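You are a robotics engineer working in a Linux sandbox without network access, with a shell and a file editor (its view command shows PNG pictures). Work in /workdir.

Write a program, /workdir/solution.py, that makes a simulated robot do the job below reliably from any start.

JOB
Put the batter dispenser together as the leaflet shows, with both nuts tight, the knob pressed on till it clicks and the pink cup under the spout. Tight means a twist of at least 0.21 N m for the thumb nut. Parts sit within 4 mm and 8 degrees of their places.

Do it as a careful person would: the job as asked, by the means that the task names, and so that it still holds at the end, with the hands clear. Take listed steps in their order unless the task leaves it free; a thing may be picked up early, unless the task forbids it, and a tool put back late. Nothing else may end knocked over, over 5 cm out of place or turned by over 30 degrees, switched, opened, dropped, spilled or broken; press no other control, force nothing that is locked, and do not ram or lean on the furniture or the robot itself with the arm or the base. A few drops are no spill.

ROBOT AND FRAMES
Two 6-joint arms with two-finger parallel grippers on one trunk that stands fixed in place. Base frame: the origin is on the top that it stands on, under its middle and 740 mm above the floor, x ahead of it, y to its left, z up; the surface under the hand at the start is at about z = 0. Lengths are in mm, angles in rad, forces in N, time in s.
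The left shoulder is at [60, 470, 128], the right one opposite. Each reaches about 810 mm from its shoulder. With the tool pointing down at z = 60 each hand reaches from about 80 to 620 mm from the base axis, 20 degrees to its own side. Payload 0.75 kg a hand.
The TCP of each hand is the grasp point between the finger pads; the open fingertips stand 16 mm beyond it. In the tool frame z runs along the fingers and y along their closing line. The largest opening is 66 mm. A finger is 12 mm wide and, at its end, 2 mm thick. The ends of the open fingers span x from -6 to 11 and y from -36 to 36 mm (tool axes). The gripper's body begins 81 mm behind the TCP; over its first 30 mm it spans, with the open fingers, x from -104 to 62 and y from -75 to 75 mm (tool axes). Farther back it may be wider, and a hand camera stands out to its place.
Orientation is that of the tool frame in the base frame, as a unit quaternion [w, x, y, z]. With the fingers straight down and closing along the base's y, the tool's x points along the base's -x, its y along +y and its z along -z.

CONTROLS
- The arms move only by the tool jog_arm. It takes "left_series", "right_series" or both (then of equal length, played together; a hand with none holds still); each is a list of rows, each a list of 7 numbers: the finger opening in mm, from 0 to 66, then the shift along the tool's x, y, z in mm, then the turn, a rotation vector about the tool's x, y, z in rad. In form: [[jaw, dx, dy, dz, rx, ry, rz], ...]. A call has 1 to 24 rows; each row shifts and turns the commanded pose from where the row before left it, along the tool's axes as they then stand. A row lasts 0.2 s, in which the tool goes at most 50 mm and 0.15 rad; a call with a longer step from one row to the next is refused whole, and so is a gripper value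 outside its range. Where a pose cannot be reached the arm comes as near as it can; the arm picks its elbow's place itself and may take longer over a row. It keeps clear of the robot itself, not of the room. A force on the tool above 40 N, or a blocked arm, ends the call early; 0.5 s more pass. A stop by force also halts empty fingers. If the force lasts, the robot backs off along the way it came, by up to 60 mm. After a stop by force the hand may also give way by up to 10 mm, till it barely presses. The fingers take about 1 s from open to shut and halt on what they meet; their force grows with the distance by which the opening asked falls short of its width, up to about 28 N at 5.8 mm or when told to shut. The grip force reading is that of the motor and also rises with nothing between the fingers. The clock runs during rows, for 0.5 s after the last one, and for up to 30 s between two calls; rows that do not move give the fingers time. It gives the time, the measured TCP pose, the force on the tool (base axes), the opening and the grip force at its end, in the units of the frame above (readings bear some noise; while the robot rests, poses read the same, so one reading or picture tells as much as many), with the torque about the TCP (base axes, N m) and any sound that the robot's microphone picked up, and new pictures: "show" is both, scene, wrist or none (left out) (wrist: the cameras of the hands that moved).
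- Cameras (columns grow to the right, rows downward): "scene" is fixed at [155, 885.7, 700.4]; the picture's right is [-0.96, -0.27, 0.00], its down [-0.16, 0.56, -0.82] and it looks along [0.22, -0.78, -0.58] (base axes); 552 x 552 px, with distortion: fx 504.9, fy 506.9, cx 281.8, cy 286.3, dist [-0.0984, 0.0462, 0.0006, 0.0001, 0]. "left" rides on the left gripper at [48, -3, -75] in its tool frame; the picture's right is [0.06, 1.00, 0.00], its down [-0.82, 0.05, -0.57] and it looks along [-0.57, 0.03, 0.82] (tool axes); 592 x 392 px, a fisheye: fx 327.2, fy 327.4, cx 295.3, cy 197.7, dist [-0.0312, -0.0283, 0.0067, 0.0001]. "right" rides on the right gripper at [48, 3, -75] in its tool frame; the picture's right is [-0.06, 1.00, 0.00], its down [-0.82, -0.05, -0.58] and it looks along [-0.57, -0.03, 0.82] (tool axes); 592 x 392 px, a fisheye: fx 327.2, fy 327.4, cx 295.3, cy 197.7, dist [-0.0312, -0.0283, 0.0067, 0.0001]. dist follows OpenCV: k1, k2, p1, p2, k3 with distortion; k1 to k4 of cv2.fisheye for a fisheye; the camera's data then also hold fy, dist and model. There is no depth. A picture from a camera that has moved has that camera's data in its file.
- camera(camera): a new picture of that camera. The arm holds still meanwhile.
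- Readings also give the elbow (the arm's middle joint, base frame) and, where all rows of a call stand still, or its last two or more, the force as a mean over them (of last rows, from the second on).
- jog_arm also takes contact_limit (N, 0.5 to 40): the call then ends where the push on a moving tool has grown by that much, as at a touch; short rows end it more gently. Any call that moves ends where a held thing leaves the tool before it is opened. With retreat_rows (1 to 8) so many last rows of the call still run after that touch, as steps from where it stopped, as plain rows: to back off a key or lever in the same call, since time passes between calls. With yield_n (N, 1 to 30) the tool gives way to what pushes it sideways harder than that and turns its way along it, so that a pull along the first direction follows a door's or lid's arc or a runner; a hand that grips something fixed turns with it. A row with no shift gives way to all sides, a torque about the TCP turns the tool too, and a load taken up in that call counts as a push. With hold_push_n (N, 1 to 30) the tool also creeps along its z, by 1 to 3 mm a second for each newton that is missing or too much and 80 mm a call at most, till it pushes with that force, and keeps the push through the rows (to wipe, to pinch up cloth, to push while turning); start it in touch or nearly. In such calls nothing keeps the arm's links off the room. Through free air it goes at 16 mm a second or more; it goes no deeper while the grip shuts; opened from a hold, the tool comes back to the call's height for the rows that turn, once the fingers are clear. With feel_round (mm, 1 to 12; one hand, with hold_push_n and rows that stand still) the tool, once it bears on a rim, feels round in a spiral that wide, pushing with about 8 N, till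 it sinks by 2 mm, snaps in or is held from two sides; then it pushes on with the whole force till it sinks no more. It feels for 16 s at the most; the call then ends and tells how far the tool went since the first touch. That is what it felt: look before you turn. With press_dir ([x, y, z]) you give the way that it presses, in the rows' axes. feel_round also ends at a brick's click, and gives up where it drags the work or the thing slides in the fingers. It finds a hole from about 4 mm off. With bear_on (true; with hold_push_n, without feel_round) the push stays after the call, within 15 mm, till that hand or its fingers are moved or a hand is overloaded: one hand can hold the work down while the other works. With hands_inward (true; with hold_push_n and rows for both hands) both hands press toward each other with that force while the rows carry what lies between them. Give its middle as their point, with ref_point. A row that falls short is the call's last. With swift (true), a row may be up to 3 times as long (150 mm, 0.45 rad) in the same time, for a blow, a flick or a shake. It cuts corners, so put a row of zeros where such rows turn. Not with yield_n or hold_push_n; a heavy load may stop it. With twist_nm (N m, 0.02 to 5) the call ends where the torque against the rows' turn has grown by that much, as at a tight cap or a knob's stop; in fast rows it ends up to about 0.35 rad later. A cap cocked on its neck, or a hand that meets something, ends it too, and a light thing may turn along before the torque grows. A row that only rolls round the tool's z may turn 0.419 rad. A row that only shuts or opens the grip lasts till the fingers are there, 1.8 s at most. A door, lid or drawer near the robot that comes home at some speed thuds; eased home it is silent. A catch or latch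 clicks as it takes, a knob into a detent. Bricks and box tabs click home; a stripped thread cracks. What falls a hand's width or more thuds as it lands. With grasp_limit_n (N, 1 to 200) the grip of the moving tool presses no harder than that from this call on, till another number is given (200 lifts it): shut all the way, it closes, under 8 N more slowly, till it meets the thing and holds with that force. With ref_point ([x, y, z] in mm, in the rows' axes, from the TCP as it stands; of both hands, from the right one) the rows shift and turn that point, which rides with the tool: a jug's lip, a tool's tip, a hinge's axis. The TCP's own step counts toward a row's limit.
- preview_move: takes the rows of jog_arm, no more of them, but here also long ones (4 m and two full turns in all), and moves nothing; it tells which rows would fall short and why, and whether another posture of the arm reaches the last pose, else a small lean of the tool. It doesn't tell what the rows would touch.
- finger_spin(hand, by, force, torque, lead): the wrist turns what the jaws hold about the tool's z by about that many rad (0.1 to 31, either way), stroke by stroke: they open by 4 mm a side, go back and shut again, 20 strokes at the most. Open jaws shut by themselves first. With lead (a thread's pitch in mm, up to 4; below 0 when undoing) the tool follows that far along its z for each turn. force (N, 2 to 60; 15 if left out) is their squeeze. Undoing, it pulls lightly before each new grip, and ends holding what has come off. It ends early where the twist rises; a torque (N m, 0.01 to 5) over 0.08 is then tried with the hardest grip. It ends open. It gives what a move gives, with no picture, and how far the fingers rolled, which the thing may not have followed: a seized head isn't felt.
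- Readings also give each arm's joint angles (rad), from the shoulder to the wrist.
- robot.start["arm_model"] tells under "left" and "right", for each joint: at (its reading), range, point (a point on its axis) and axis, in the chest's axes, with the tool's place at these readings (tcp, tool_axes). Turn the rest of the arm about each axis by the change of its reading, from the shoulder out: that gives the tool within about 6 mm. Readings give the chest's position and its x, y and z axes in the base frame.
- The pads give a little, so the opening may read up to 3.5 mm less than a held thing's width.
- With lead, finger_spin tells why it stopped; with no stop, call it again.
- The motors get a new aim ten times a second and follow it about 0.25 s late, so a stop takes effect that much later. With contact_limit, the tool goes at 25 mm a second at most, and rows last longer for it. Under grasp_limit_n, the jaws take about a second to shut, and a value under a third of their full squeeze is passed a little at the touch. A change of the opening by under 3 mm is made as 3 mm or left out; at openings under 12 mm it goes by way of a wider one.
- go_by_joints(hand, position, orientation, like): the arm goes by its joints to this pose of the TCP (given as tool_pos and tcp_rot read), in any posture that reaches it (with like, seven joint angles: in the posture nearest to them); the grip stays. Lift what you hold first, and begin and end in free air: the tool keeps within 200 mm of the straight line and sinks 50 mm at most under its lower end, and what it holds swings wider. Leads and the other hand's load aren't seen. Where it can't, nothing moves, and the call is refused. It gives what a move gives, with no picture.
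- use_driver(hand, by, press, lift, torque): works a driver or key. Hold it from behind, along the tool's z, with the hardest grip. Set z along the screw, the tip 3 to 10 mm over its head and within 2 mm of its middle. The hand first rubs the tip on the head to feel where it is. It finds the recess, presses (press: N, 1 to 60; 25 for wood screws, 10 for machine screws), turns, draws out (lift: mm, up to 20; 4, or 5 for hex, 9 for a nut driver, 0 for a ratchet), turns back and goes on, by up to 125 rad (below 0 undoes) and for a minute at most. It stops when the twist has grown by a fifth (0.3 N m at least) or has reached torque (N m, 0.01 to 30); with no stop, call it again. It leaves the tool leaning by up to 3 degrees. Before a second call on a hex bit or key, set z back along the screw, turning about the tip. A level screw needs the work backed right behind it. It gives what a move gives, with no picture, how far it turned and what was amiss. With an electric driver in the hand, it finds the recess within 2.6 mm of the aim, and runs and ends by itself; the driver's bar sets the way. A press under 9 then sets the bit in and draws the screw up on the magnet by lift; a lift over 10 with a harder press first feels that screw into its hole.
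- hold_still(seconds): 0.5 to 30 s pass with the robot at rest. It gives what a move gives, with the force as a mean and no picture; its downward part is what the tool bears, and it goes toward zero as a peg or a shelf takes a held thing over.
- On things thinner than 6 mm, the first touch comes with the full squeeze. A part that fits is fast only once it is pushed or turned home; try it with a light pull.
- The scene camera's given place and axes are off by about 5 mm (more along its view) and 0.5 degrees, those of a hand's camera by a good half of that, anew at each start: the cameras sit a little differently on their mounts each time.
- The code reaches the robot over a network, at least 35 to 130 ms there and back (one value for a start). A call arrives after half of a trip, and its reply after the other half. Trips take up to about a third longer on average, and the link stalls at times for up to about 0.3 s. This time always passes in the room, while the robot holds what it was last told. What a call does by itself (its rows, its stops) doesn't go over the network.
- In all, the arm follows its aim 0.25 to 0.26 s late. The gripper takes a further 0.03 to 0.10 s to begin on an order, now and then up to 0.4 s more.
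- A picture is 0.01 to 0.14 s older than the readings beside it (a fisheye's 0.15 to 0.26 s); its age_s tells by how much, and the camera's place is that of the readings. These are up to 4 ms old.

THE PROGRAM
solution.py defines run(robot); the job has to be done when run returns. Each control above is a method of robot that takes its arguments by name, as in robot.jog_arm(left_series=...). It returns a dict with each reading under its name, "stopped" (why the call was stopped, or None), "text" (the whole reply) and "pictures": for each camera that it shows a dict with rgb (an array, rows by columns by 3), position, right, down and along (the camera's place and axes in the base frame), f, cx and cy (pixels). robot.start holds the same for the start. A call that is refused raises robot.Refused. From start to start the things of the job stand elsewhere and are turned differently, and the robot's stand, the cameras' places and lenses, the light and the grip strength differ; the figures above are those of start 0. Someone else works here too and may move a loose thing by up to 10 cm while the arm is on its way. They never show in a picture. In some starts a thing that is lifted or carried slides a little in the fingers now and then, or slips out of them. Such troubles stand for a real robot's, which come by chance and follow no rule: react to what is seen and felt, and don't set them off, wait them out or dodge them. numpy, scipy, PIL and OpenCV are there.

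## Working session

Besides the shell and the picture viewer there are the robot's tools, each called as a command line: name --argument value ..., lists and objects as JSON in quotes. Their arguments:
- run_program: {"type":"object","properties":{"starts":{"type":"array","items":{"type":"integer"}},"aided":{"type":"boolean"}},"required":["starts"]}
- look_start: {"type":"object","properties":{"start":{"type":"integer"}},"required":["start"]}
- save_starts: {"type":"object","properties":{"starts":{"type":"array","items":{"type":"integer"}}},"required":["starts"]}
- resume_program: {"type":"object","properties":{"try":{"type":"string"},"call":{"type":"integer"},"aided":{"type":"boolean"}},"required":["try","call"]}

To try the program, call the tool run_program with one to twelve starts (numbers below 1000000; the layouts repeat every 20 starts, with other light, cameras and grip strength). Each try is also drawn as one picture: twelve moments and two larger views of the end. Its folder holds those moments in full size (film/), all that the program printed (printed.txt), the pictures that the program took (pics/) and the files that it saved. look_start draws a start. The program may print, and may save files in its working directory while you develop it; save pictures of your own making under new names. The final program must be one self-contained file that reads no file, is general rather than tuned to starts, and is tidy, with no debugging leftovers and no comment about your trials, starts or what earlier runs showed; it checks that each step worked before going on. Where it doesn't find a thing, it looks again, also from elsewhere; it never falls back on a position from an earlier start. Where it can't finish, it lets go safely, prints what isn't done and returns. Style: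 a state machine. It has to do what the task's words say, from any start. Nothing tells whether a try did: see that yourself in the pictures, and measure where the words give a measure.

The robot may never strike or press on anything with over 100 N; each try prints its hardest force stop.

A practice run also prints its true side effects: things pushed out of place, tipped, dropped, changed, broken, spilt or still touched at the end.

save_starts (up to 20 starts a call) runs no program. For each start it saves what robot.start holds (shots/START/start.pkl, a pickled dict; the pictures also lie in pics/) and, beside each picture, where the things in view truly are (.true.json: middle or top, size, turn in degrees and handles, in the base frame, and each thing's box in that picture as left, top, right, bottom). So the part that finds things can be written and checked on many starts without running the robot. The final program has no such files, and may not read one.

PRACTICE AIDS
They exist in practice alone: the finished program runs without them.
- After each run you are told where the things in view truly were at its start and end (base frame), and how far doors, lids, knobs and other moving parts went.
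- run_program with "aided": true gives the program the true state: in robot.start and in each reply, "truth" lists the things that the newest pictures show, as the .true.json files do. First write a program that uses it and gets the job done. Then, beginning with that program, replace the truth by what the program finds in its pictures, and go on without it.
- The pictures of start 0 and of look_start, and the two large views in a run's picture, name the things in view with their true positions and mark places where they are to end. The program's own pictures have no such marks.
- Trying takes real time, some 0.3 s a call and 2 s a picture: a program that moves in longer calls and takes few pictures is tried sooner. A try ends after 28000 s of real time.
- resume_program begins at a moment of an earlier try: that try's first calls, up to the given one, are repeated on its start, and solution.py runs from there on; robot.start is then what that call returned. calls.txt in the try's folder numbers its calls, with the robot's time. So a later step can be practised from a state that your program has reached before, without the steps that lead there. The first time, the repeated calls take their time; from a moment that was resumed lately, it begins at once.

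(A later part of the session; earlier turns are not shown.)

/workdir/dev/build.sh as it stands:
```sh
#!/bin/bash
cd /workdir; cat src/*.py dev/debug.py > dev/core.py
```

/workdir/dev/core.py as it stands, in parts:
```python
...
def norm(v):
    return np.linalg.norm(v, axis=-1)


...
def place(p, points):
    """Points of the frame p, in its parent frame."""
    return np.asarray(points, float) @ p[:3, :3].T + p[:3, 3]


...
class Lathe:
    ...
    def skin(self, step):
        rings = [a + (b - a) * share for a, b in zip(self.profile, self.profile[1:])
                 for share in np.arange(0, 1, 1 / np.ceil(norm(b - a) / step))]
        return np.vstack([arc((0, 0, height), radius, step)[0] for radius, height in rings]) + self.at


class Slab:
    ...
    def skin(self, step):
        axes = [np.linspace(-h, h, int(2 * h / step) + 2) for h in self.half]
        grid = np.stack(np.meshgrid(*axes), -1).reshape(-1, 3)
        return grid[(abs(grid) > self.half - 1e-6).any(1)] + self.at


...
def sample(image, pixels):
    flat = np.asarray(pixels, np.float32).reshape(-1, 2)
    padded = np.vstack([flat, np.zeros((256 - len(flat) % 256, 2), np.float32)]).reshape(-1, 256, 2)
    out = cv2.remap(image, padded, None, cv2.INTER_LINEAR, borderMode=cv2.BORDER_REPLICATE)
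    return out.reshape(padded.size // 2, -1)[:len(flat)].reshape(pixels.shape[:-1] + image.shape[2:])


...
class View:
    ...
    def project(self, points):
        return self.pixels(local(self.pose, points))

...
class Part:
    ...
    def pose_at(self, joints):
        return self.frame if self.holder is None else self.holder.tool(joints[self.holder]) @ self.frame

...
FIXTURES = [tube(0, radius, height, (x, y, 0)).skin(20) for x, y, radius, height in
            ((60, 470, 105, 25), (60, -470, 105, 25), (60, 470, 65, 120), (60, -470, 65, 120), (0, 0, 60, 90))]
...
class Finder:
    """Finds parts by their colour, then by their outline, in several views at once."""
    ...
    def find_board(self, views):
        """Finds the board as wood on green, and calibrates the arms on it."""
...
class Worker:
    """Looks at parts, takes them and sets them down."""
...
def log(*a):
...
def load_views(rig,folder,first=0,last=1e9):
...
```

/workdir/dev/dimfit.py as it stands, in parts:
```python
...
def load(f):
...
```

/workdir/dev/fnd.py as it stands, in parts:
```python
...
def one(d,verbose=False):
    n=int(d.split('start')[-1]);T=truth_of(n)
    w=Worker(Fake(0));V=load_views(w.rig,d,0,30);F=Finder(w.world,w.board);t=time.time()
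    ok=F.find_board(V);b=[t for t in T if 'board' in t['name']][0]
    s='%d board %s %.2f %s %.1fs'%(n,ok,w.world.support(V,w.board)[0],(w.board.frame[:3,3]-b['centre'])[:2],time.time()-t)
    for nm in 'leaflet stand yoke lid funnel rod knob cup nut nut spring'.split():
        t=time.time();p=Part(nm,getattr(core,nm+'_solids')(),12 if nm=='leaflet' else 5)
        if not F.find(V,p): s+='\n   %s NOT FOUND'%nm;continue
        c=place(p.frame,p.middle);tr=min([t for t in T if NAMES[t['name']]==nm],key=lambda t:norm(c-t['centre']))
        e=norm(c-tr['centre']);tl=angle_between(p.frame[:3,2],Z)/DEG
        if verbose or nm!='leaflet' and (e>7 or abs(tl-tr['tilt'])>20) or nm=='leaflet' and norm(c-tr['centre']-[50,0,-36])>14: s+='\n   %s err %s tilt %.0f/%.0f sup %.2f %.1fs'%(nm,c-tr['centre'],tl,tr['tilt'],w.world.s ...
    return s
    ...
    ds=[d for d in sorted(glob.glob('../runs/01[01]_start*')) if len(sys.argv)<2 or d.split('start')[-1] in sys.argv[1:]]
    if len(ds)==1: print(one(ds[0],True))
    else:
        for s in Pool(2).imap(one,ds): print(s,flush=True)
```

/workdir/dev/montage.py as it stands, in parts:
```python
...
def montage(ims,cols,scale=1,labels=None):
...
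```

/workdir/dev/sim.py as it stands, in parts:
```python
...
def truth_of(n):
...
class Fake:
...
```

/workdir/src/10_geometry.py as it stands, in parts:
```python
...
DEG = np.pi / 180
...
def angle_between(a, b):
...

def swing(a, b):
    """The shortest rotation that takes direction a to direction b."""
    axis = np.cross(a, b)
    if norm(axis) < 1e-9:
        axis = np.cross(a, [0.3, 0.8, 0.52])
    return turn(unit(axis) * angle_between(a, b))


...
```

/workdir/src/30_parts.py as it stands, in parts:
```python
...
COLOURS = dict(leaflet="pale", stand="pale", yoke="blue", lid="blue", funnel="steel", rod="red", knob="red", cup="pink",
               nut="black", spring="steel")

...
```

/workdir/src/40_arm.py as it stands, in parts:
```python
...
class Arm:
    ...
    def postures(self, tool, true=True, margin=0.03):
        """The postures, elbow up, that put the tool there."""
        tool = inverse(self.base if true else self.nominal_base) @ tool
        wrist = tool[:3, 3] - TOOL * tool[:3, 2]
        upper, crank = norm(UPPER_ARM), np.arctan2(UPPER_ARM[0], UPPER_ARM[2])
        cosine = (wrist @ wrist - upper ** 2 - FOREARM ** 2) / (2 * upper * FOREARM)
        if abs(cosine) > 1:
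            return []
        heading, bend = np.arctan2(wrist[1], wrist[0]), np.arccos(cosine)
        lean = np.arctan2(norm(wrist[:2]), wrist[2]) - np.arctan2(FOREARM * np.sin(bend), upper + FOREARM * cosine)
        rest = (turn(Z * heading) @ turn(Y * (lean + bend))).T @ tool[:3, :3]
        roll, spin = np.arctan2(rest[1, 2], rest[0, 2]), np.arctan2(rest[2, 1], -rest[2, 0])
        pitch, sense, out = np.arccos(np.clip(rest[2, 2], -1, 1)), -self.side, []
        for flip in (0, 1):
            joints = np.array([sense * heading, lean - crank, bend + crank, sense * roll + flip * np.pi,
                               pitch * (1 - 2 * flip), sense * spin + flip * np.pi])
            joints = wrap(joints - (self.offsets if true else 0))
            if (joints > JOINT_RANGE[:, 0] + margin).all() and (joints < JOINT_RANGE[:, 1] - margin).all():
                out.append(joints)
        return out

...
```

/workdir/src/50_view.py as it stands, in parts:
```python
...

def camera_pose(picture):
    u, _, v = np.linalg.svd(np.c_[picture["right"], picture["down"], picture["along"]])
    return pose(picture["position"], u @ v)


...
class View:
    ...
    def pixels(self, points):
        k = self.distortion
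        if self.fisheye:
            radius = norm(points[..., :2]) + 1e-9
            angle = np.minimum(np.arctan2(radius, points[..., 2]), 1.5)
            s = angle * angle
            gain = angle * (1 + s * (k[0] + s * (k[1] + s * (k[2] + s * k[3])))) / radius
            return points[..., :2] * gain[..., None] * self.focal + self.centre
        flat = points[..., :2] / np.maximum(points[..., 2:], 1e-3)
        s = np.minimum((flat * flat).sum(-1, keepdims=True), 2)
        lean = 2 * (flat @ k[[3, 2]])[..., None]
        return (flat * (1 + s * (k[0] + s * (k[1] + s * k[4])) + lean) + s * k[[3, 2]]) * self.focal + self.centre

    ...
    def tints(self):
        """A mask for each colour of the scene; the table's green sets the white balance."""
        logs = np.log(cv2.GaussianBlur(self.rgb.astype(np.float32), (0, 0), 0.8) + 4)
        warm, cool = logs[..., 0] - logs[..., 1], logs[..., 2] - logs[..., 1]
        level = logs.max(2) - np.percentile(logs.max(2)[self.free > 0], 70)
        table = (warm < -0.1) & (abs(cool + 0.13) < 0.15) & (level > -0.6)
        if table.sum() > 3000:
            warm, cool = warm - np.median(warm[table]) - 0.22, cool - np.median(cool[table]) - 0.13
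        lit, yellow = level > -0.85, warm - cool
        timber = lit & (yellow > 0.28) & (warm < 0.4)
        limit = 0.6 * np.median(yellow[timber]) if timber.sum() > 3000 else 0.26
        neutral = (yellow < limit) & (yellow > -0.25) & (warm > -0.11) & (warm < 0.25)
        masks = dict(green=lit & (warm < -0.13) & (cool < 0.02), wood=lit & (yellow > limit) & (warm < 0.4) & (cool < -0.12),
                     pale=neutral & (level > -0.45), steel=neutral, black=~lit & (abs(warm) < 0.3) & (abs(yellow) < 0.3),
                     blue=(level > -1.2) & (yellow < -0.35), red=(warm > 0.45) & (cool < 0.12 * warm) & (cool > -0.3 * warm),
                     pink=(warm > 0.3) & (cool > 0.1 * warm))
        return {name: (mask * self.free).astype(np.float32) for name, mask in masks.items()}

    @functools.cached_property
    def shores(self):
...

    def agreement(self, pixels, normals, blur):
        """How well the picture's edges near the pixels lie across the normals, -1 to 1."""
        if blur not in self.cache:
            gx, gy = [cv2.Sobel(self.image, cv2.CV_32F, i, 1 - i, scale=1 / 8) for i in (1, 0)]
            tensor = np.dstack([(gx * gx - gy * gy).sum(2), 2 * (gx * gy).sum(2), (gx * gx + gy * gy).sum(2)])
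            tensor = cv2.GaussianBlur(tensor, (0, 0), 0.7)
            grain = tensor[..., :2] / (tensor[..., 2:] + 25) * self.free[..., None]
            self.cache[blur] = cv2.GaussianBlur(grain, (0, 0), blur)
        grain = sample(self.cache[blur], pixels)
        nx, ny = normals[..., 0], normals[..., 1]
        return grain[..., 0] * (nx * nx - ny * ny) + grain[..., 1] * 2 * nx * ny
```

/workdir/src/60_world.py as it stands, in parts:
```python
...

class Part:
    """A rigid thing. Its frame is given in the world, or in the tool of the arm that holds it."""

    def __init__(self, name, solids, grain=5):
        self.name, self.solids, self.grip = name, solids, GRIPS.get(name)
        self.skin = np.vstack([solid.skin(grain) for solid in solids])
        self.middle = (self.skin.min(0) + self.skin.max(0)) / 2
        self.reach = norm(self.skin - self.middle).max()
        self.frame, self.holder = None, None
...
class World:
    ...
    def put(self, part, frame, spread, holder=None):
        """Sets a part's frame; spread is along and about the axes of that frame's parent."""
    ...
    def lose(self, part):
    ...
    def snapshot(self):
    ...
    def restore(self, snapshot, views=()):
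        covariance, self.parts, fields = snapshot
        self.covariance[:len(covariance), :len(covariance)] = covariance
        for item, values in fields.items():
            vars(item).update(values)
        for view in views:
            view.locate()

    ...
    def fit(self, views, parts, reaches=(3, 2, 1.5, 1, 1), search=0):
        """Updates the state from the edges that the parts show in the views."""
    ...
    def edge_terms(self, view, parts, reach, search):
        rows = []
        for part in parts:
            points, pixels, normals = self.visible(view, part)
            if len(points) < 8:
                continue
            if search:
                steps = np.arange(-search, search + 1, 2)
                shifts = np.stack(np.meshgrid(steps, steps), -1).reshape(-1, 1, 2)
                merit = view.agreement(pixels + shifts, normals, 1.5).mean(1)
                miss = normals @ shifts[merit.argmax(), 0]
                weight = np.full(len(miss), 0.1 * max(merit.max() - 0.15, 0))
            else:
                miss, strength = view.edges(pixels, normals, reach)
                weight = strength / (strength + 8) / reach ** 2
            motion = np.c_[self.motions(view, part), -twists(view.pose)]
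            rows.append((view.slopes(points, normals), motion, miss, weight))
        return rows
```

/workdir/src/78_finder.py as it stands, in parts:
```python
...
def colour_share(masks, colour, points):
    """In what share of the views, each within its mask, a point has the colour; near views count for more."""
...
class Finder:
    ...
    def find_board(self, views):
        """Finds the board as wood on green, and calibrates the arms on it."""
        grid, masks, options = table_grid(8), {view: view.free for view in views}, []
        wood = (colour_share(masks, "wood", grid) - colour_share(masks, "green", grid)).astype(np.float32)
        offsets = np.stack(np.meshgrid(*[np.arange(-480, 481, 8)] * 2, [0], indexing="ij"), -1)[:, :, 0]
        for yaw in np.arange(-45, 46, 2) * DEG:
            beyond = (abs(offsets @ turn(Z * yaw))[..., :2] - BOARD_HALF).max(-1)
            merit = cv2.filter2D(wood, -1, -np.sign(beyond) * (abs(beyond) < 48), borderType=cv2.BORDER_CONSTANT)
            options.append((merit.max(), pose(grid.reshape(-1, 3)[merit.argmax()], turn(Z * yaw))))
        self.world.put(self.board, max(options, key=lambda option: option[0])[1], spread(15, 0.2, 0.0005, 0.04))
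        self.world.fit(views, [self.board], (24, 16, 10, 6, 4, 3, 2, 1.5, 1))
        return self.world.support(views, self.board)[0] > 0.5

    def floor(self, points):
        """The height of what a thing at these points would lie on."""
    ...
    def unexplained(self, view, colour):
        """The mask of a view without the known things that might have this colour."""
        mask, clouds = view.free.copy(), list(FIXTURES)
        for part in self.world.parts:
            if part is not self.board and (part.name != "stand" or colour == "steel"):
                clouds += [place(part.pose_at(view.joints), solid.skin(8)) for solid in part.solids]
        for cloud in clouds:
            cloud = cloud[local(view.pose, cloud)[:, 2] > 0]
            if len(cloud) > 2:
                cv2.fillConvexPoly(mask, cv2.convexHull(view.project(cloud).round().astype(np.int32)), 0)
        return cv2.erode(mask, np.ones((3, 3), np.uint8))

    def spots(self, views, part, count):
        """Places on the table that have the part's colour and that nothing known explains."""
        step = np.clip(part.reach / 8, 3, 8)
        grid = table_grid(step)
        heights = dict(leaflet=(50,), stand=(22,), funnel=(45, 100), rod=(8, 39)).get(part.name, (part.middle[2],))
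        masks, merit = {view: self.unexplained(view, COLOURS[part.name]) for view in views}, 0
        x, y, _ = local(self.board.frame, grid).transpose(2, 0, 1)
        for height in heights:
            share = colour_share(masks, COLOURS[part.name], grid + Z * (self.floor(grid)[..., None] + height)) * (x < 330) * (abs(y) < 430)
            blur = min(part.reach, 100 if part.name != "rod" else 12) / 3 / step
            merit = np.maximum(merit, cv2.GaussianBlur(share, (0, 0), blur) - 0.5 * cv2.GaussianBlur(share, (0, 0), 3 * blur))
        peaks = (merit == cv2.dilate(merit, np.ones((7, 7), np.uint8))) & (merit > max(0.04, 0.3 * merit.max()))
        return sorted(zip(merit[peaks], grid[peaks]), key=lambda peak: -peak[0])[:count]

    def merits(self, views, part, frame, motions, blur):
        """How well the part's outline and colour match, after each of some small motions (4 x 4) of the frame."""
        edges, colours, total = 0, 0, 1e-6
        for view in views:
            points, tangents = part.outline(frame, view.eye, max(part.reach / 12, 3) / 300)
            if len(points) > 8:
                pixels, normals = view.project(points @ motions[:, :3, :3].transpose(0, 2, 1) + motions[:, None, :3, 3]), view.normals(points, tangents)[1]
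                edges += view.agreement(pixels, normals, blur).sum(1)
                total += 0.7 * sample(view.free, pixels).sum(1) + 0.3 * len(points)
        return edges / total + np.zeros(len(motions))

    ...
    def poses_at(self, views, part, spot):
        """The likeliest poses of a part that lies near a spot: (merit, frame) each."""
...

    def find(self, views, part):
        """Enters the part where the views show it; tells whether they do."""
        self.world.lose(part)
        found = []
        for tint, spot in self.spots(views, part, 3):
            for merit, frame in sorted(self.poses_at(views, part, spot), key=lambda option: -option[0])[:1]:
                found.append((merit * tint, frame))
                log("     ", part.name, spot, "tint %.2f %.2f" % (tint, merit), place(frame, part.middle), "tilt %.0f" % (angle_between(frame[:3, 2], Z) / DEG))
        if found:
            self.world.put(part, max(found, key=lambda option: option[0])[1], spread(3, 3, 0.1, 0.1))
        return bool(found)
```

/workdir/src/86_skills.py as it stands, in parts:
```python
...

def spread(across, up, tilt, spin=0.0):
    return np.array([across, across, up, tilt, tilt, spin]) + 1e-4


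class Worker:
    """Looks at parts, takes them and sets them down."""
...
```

View /workdir/view/a.jpg

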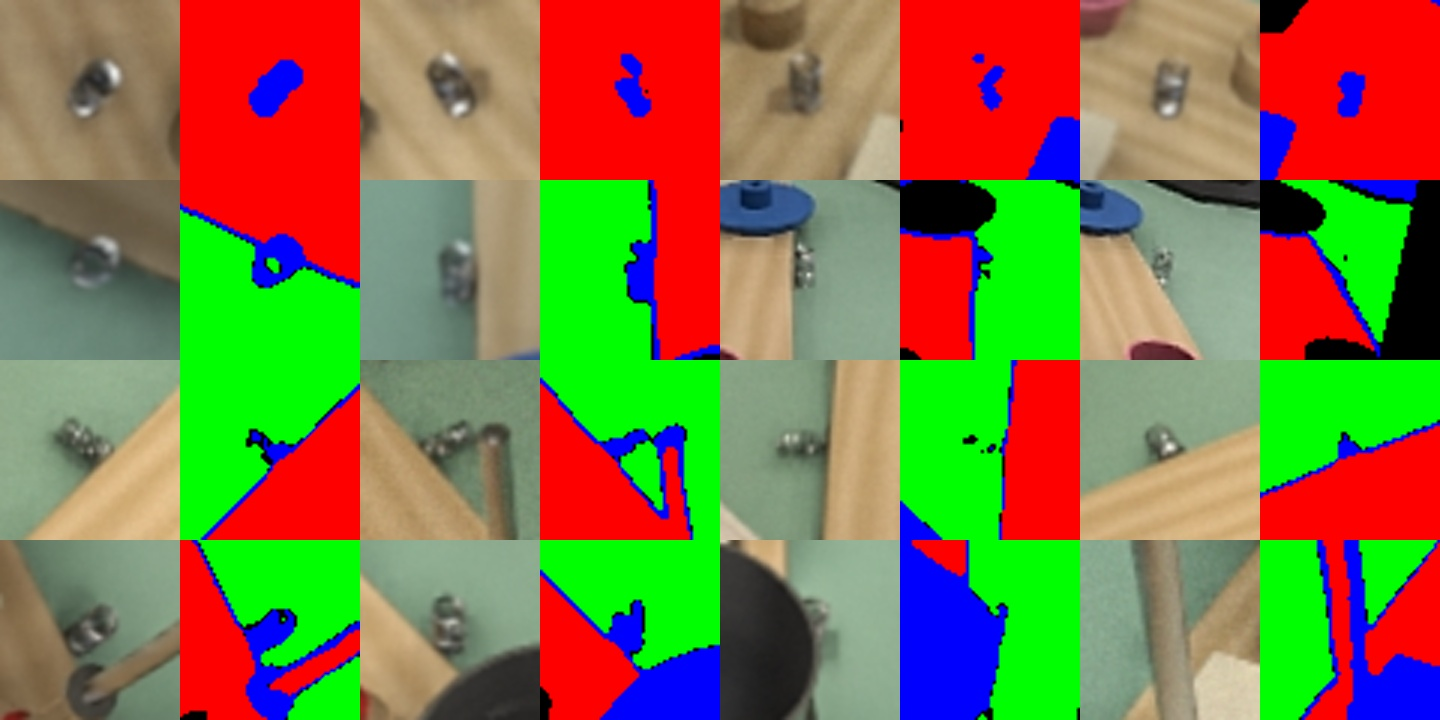

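```bash
cd /workdir/dev; python3 - <<'E'
from sim import *
from montage import montage
ims=[]
def glint(v):
    g=cv2.GaussianBlur(np.log(v.rgb.astype(np.float32).mean(2)+10),(0,0),0.8)
    gx,gy=[cv2.Sobel(g,cv2.CV_32F,i,1-i,scale=1/8) for i in (1,0)]
    a,b,c=[cv2.GaussianBlur(t,(0,0),1.5) for t in (gx*gx,gy*gy,gx*gy)]
    l=np.sqrt(np.maximum((a+b)/2-np.hypot((a-b)/2,c),0));return np.clip(l/0.02-0.5,0,1)
for n in (28,31):
    w=Worker(Fake(0));V=load_views(w.rig,glob.glob('../runs/01[01]_start%d'%n)[0]);F=Finder(w.world,w.board);F.find_board(V)
    T=truth_of(n);c=np.array([t for t in T if 'spring' in t['name']][0]['centre'])
    V=sorted([v for v in V if sample(v.free,v.project(c[None]))[0]>0],key=lambda v:norm(v.eye-c))[:4]
    for v in V:
        x,y=v.project(c).astype(int);pad=lambda a:cv2.copyMakeBorder(a,45,45,45,45,0)[y:y+90,x:x+90][::-1,::-1]
        ims+=[pad(v.rgb[...,::-1].copy()).copy(),np.dstack([pad((glint(v)*255).astype(np.uint8))]*3)]
    ims+=[ims[-1]*0]*(8-2*len(V))
top=montage(ims,8,2)
ims=[]
for k in('spr0','spr1'):
    r=pickle.load(open('../runs/006_start14/%s.pkl'%k,'rb'));im=np.asarray(r['pictures'][r['hand']]['rgb'])[::-1,::-1,::-1];ims.append(im[100:300,180:420].copy())
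b=montage(ims,2,3)
cv2.imwrite('../view/a.jpg',np.vstack([top,b]))
E
```

```text
(no output)
```

View /workdir/view/a.jpg

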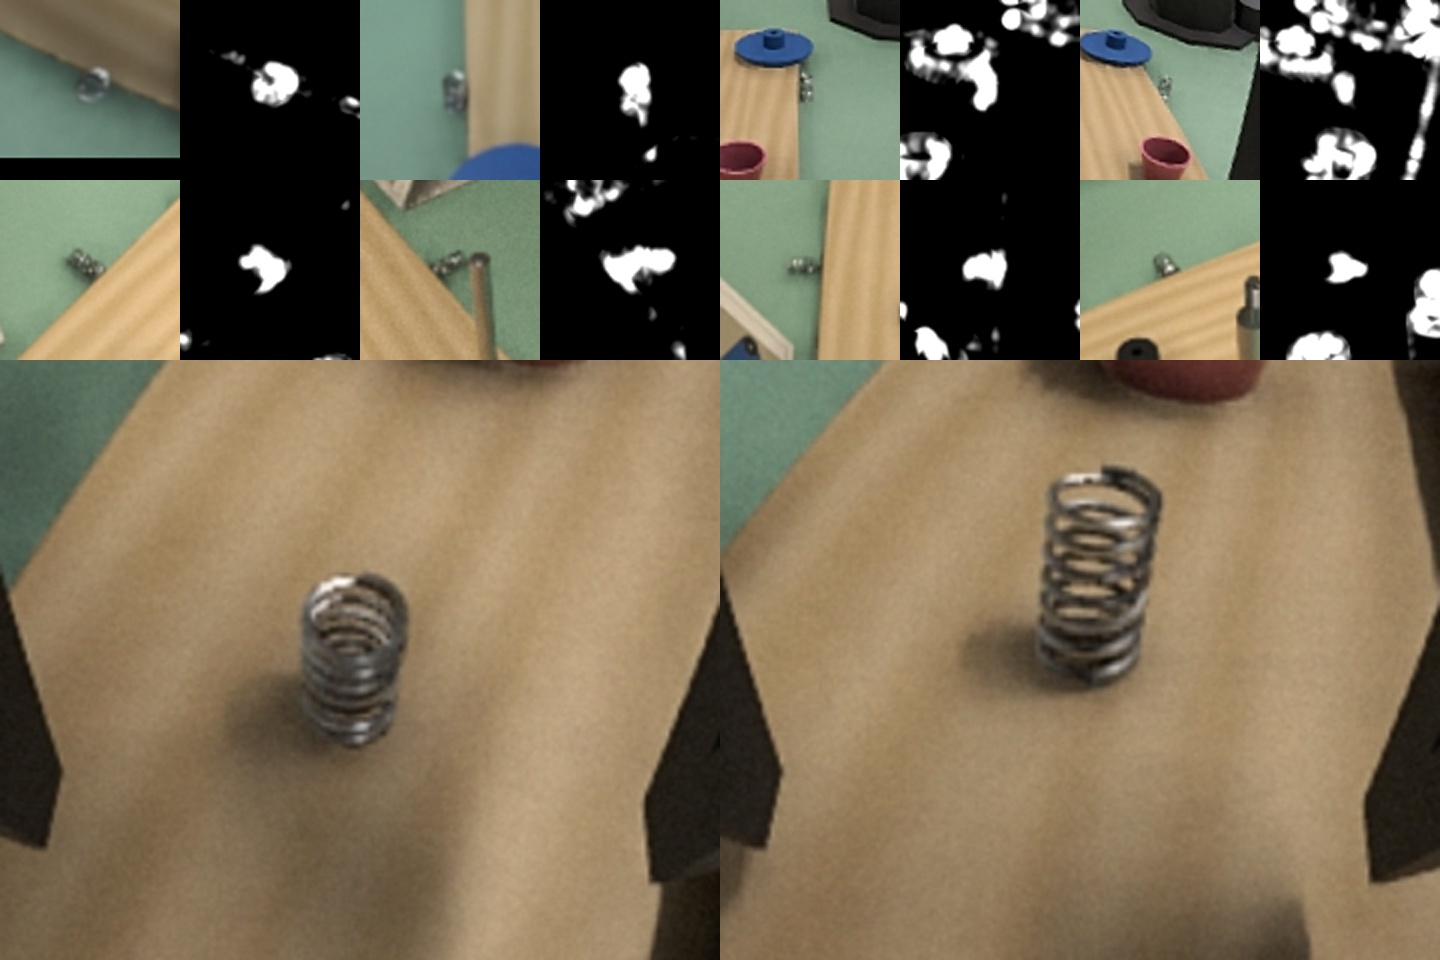

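```bash
cd /workdir; python3 - <<'E'
p='src/50_view.py';s=open(p).read()
s=s.replace('''pink=(warm > 0.3) & (cool > 0.1 * warm))
''','''pink=(warm > 0.3) & (cool > 0.1 * warm))
        tensor = structure(logs.mean(2, keepdims=True), 1.5)
        masks["glint"] = np.clip(np.sqrt((tensor[..., 2] - norm(tensor[..., :2])).clip(0) / 2) / 0.02 - 0.6, 0, 1)
''')
a=s.index("    def agreement(");b=s.index("        nx, ny = normals")
s=s[:a]+'''    def agreement(self, pixels, normals, blur, glint=False):
        """How well the picture's edges near the pixels lie across the normals, -1 to 1."""
        if (blur, glint) not in self.cache:
            tensor = structure(40 * cv2.GaussianBlur(self.tints["glint"], (0, 0), 2) if glint else self.image, 0.7)
            grain = tensor[..., :2] / (tensor[..., 2:] + 25) * self.free[..., None]
            self.cache[blur, glint] = cv2.GaussianBlur(grain, (0, 0), blur)
        grain = sample(self.cache[blur, glint], pixels)
'''+s[b:]
s=s.replace('''def camera_pose(''','''def structure(image, blur):
    """The direction of the edges at each pixel, at twice its angle, and their energy."""
    gx, gy = [np.atleast_3d(cv2.Sobel(image, cv2.CV_32F, i, 1 - i, scale=1 / 8)) for i in (1, 0)]
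    return cv2.GaussianBlur(np.dstack([(gx * gx - gy * gy).sum(2), 2 * (gx * gy).sum(2), (gx * gx + gy * gy).sum(2)]), (0, 0), blur)


def camera_pose(''')
open(p,'w').write(s)
p='src/30_parts.py';s=open(p).read()
s=s.replace('spring="steel"','spring="glint"')
open(p,'w').write(s)
p='src/78_finder.py';s=open(p).read()
s=s.replace('''            if part is not self.board and (part.name != "stand" or colour == "steel"):
                clouds += [place(part.pose_at(view.joints), solid.skin(8)) for solid in part.solids]
''','''            flat = part is self.board or (part.name == "stand" and colour != "steel")
            clouds += [place(part.pose_at(view.joints), solid.skin(8)) for solid in part.solids[flat:]]
''')
s=s.replace("np.ones((3, 3), np.uint8))\n\n    def spots","np.ones((7, 7), np.uint8))\n\n    def spots")
s=s.replace("view.agreement(pixels, normals, blur).sum(1)",'view.agreement(pixels, normals, blur, part.name == "spring").sum(1)')
s=s.replace('''        edges, colours, total = 0, 0, 1e-6''','''        edges, total = 0, 1e-6''').replace("outline and colour match","outline matches")
s=s.replace('''            share = colour_share(masks, COLOURS[part.name], grid + Z * (self.floor(grid)[..., None] + height))''','''            share = colour_share(masks, COLOURS[part.name], grid + Z * (self.floor(grid)[..., None] + height))''')
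s=s.replace('rod=(8, 39))','rod=(8, 39), spring=(7, 14))')
open(p,'w').write(s)
p='dev/fnd.py';s=open(p).read()
s=s.replace("c=place(p.frame,p.middle);","c=place(p.frame,p.middle)-(w.board.frame[:3,3]-b['centre'])*[1,1,0];")
open(p,'w').write(s)
E
dev/build.sh; cd dev; rm -f log.txt; export OMP_NUM_THREADS=1 OPENBLAS_NUM_THREADS=1; time python3 fnd.py | grep -v "board True"; grep spring log.txt | cut -c16-
```

```text
   rod err [ 65.2 386.5 -86.6] tilt 84/0 sup 0.19 6.1s
   rod err [-190.   446.2  -77.3] tilt 94/0 sup 0.24 2.1s
   rod err [ 64.9 268.  -78.8] tilt 83/0 sup 0.25 6.0s
   rod err [-80.3 295.6 -79.2] tilt 85/0 sup 0.37 4.3s
   rod err [-57.3 325.6 -76.8] tilt 87/0 sup 0.28 5.7s
   rod err [ 81.6 389.8 -85.9] tilt 90/0 sup 0.27 2.1s
   knob err [ 3.1 -0.3 -2.3] tilt 21/0 sup 0.53 0.9s
   rod err [ 97.7 287.4 -88.3] tilt 94/0 sup 0.29 3.6s
   knob err [ 3.  -0.4 -4.9] tilt 38/180 sup 0.63 1.3s
   rod err [ -0.9 231.7 -87.2] tilt 86/0 sup 0.47 4.1s
   rod err [ 87.8 424.3 -78.9] tilt 95/0 sup 0.31 4.1s
   rod err [ 98.6 405.9 -79.1] tilt 87/0 sup 0.37 3.9s
   rod err [ 65.3 390.2 -78.1] tilt 92/0 sup 0.34 5.8s
   spring err [5.7 4.6 0.5] tilt 28/0 sup 0.47 0.9s
 spring [339. -92.   0.] tint 0.67 0.37 [337.9 -92.5  27.2] tilt 4
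 spring [522. -17.   0.] tint 0.37 0.11 [527.9 -25.7  11.9] tilt 103
 spring [411. -23.   0.] tint 0.34 0.08 [408.6 -18.7  37.7] tilt 64
 spring [ 435. -119.    0.] tint 0.69 0.32 [ 432.8 -120.    24.3] tilt 1
 spring [504. -50.   0.] tint 0.35 0.10 [496.8 -55.7  15.3] tilt 93
 spring [ 102. -158.    0.] tint 0.32 0.06 [ 114.  -164.8   12.1] tilt 98
 spring [ 519. -119.    0.] tint 0.62 0.20 [ 518.4 -119.    24.1] tilt 3
 spring [204. 175.   0.] tint 0.39 0.10 [194.4 187.   27.3] tilt 118
 spring [285. -89.   0.] tint 0.28 0.07 [281.2 -97.   21.9] tilt 65
 spring [ 324. -188.    0.] tint 0.66 0.36 [ 325.1 -187.4   25.3] tilt 3
 spring [ 423. -119.    0.] tint 0.35 0.11 [ 421.9 -118.9   18.6] tilt 143
 spring [ 528. -272.    0.] tint 0.31 0.08 [ 521.9 -268.    18.9] tilt 63
 spring [ 378. -134.    0.] tint 0.69 0.34 [ 377.5 -135.6   26.2] tilt 5
 spring [ 150. -125.    0.] tint 0.37 0.14 [ 144.6 -122.5   15.1] tilt 8
 spring [477. 106.   0.] tint 0.36 0.06 [472.6 106.2  19.9] tilt 118
 spring [ 363. -215.    0.] tint 0.68 0.34 [ 362.8 -214.7   25.4] tilt 2
 spring [522. 163.   0.] tint 0.47 0.13 [521.2 157.9  21.7] tilt 27
 spring [366. -20.   0.] tint 0.33 0.09 [357.2 -21.   17.3] tilt 95
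 spring [231. -98.   0.] tint 0.68 0.28 [231.8 -98.5  25.9] tilt 2
 spring [525. 223.   0.] tint 0.31 0.12 [508.2 210.2  23.9] tilt 84
 spring [450.  16.   0.] tint 0.28 0.08 [439.4   3.4  36.7] tilt 57
 spring [ 228. -161.    0.] tint 0.64 0.30 [ 227.2 -161.    25.5] tilt 1
 spring [204.  85.   0.] tint 0.40 0.18 [203.5  80.4  12.4] tilt 22
 spring [204. -62.   0.] tint 0.37 0.12 [203.4 -71.8  26.5] tilt 118
 spring [ 201. -203.    0.] tint 0.60 0.26 [ 202.4 -200.5   13. ] tilt 6
 spring [609.  82.   0.] tint 0.30 0.08 [594.3  84.3  32. ] tilt 44
 spring [177. 430.   0.] tint 0.28 0.47 [171.6 428.    7.7] tilt 43
 spring [ 441. -194.    0.] tint 0.70 0.30 [ 439.1 -193.    28.7] tilt 3
 spring [381. -29.   0.] tint 0.38 0.07 [371.1 -20.9  32.2] tilt 98
 spring [207. -35.   0.] tint 0.35 0.09 [211.1 -38.2  12.2] tilt 101
 spring [354.  55.   0.] tint 0.69 0.29 [352.7  53.4  27.1] tilt 3
 spring [ 447. -161.    0.] tint 0.36 0.06 [ 444.  -167.2   15.1] tilt 94
 spring [216. -68.   0.] tint 0.35 0.06 [213.6 -69.5  45.6] tilt 106
 spring [537.  25.   0.] tint 0.65 0.23 [542.1  26.   10.6] tilt 96
 spring [249. 109.   0.] tint 0.35 0.11 [244.1 117.8  37.8] tilt 69
 spring [369.  82.   0.] tint 0.31 0.07 [364.   88.3  42. ] tilt 52
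 spring [ 504. -272.    0.] tint 0.66 0.28 [ 504.3 -273.2   26.1] tilt 4
 spring [519. -50.   0.] tint 0.46 0.10 [512.3 -50.1  19.9] tilt 121
 spring [351. -65.   0.] tint 0.31 0.08 [359.7 -67.3  19.6] tilt 66
 spring [ 537. -134.    0.] tint 0.63 0.20 [ 541.6 -129.6   14.5] tilt 28
 spring [ 513. -230.    0.] tint 0.37 0.03 [ 524.3 -241.1   26.9] tilt 75
 spring [498.  13.   0.] tint 0.33 0.09 [490.6  17.7  24.8] tilt 27
 spring [ 510. -182.    0.] tint 0.67 0.25 [ 509.6 -181.5   26.8] tilt 7
 spring [528.  76.   0.] tint 0.39 0.14 [508.4  63.8  21.1] tilt 90
 spring [207. -35.   0.] tint 0.34 0.10 [207.3 -39.4  10.4] tilt 65
real	3m19.349s
user	6m11.635s
sys	0m3.517s
```

```bash
cd /workdir; python3 - <<'E'
p='src/78_finder.py';s=open(p).read()
a=s.index("        mask, clouds = view.free.copy()");b=s.index("        for cloud in clouds:")
s=s[:a]+'''        mask, clouds = view.free.copy(), list(FIXTURES)
        for part in self.world.parts:
            if colour in ("steel", "glint", "black", "pale") or COLOURS.get(part.name) in (colour, "pink") or part.name == "leaflet":
                flat = part is self.board or (part.name == "stand" and colour != "steel")
                clouds += [place(part.pose_at(view.joints), solid.skin(8)) for solid in part.solids[flat:]]
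'''+s[b:]
a=s.index("    def find(self")
s=s[:a]+'''    def find(self, views, part):
        """Enters the part where the views show it; tells whether they do."""
        self.world.lose(part)
        found, fits = [], []
        for tint, spot in self.spots(views, part, 3):
            if tint ** 2 * 0.6 > max([score for score, _ in found], default=0):
                found += [(merit * tint ** 2, frame) for merit, frame in self.poses_at(views, part, spot)]
        tilt = min(4 / part.reach, 0.15)
        for score, frame in sorted(found, key=lambda option: -option[0])[:4]:
            saved = self.world.snapshot()
            self.world.put(part, frame, spread(3, 3, tilt, tilt))
            self.world.fit(views, [part], (2.5, 2, 1.5, 1, 1))
            support, count = self.world.support(views, part)
            log("     ", part.name, "score %.2f support %.2f" % (score, support), count, place(part.frame, part.middle), "tilt %.0f" % (lean(part.frame) / DEG))
            if support > CLEARLY_SEEN - 0.1 and count > 20 and score > 0.03:
                fits.append((support + 0.5 * score, self.world.snapshot()))
            self.world.restore(saved, views)
            self.world.lose(part)
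        if fits:
            self.world.restore(max(fits, key=lambda fit: fit[0])[1], views)
        return bool(fits)
'''
open(p,'w').write(s)
p='src/10_geometry.py';s=open(p).read()
s=s.replace('''def swing(a, b):''','''def lean(frame):
    return angle_between(frame[:3, 2], Z)


def swing(a, b):''')
open(p,'w').write(s)
p='src/40_arm.py';s=open(p).read()
s=s.replace("lean = np.arctan2","stoop = np.arctan2").replace("(lean + bend)","(stoop + bend)").replace("lean - crank","stoop - crank")
open(p,'w').write(s)
p='src/50_view.py';s=open(p).read()
s=s.replace("        lean = 2 *","        slant = 2 *").replace("+ lean) +","+ slant) +")
open(p,'w').write(s)
p='src/60_world.py';s=open(p).read()
s=s.replace('''class Part:''','''CLEARLY_SEEN = 0.55


def spread(across, up, tilt, spin=0.0):
    return np.array([across, across, up, tilt, tilt, spin]) + 1e-4


class Part:''')
s=s.replace("weight = strength / (strength + 8) / reach ** 2","weight = strength / (strength + 8) / reach ** 2 / (1 + len(points) / 120)")
s=s.replace('''        covariance, self.parts, fields = snapshot
''','''        covariance, self.parts, fields = snapshot[0], list(snapshot[1]), snapshot[2]
''')
open(p,'w').write(s)
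p='src/86_skills.py';s=open(p).read()
s=s.replace('''def spread(across, up, tilt, spin=0.0):
    return np.array([across, across, up, tilt, tilt, spin]) + 1e-4


''','')
open(p,'w').write(s)
p='dev/fnd.py';s=open(p).read()
s=s.replace("'leaflet stand yoke lid funnel rod knob cup nut nut spring'","'stand leaflet lid yoke funnel cup knob rod nut nut spring'")
s=s.replace("        if verbose or","        tr['n']=tr.get('n',0)+1;E.append((nm,c-tr['centre'],tl-tr['tilt'],w.world.support(V,p)[0]))\n        if verbose or").replace("    for nm in","    E=[]\n    for nm in")
s=s.replace("    return s\n","    return s,E\n").replace("print(one(ds[0],True))","print(one(ds[0],True)[0])")
s=s.replace("        for s in Pool(2).imap(one,ds): print(s,flush=True)","""        A=[]
        for s,E in Pool(2).imap(one,ds): print(s,flush=True);A+=E
        for nm in COLOURS:
            e=np.array([np.r_[a[1],a[2],a[3]*100] for a in A if a[0]==nm]);print(nm,np.median(e,0),e.std(0),e[:,4].min().round())""")
open(p,'w').write(s)
E
dev/build.sh; cd dev; rm -f log.txt; export OMP_NUM_THREADS=1 OPENBLAS_NUM_THREADS=1; time python3 fnd.py
```

```text
20 board True 0.76 [1.5 0.2] 1.3s
21 board True 0.74 [-1.2  0.8] 1.2s
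   stand err [0.3 0.3 7.1] tilt 4/4 sup 0.81 6.4s
22 board True 0.74 [ 0.6 -0.5] 1.2s
   knob err [ 2.7  1.3 -2.8] tilt 20/0 sup 0.63 1.4s
   nut err [ 2.   1.  -2.3] tilt 22/0 sup 0.65 1.4s
23 board True 0.75 [ 0.6 -1.5] 1.2s
24 board True 0.68 [ 1.7 -2.6] 1.2s
25 board True 0.82 [2.3 2.3] 1.2s
26 board True 0.77 [ 0.3 -0.6] 1.2s
   knob err [2.4 0.5 0.2] tilt 24/0 sup 0.66 1.3s
27 board True 0.73 [-3.8  0.8] 1.2s
   knob err [ 3.7  1.6 -6.2] tilt 40/180 sup 0.64 1.1s
28 board True 0.75 [ 5.8 -3.5] 1.2s
   spring err [-2.4  3.3 -2.4] tilt 109/0 sup 0.59 1.0s
29 board True 0.79 [1.3 0.7] 1.2s
30 board True 0.76 [6.6 2.1] 1.2s
31 board True 0.76 [-1.  -0.2] 1.2s
33 board True 0.75 [2.7 0.3] 1.2s
36 board True 0.77 [ 0.  -2.1] 1.2s
   knob err [ 1.9  0.  -0.6] tilt 21/0 sup 0.65 1.3s
   spring err [4.7 1.4 2. ] tilt 27/0 sup 0.54 1.1s
37 board True 0.69 [ 3.7 -2.1] 1.2s
leaflet [ 48.3   0.6 -38.4  29.5  91.7] [1.7 1.6 1.3 0.6 5.8] 76.0
stand [-0.   0.2  5.6  0.  81.2] [0.6 0.7 0.5 0.3 2.7] 73.0
yoke [ 0.1  0.9 -0.5  0.3 83.2] [1.2 0.5 0.5 0.1 5.5] 67.0
lid [-1.  -0.2 -0.5  0.5 82.5] [1.7 0.6 0.7 0.3 4. ] 73.0
funnel [-0.4 -0.4  1.2  0.4 67.9] [1.5 0.8 0.5 0.2 4.8] 54.0
rod [-0.1 -0.2  1.8  0.4 80.6] [0.9 0.7 0.3 0.2 4.5] 72.0
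knob [ 1.   0.5 -0.8  6.3 65.8] [ 1.3  0.8  1.6 38.7  8.1] 62.0
cup [ 0.2  0.4 -1.4  1.5 67.1] [1.1 0.7 0.7 1.3 6. ] 59.0
nut [ 0.4  0.3 -1.3  3.9 78.9] [1.1 0.7 0.9 4.9 7.7] 63.0
spring [-0.  -0.1  0.5  2.  77.1] [ 1.5  1.3  1.  27.   8.3] 54.0
real	3m8.947s
user	5m50.723s
sys	0m2.821s
```

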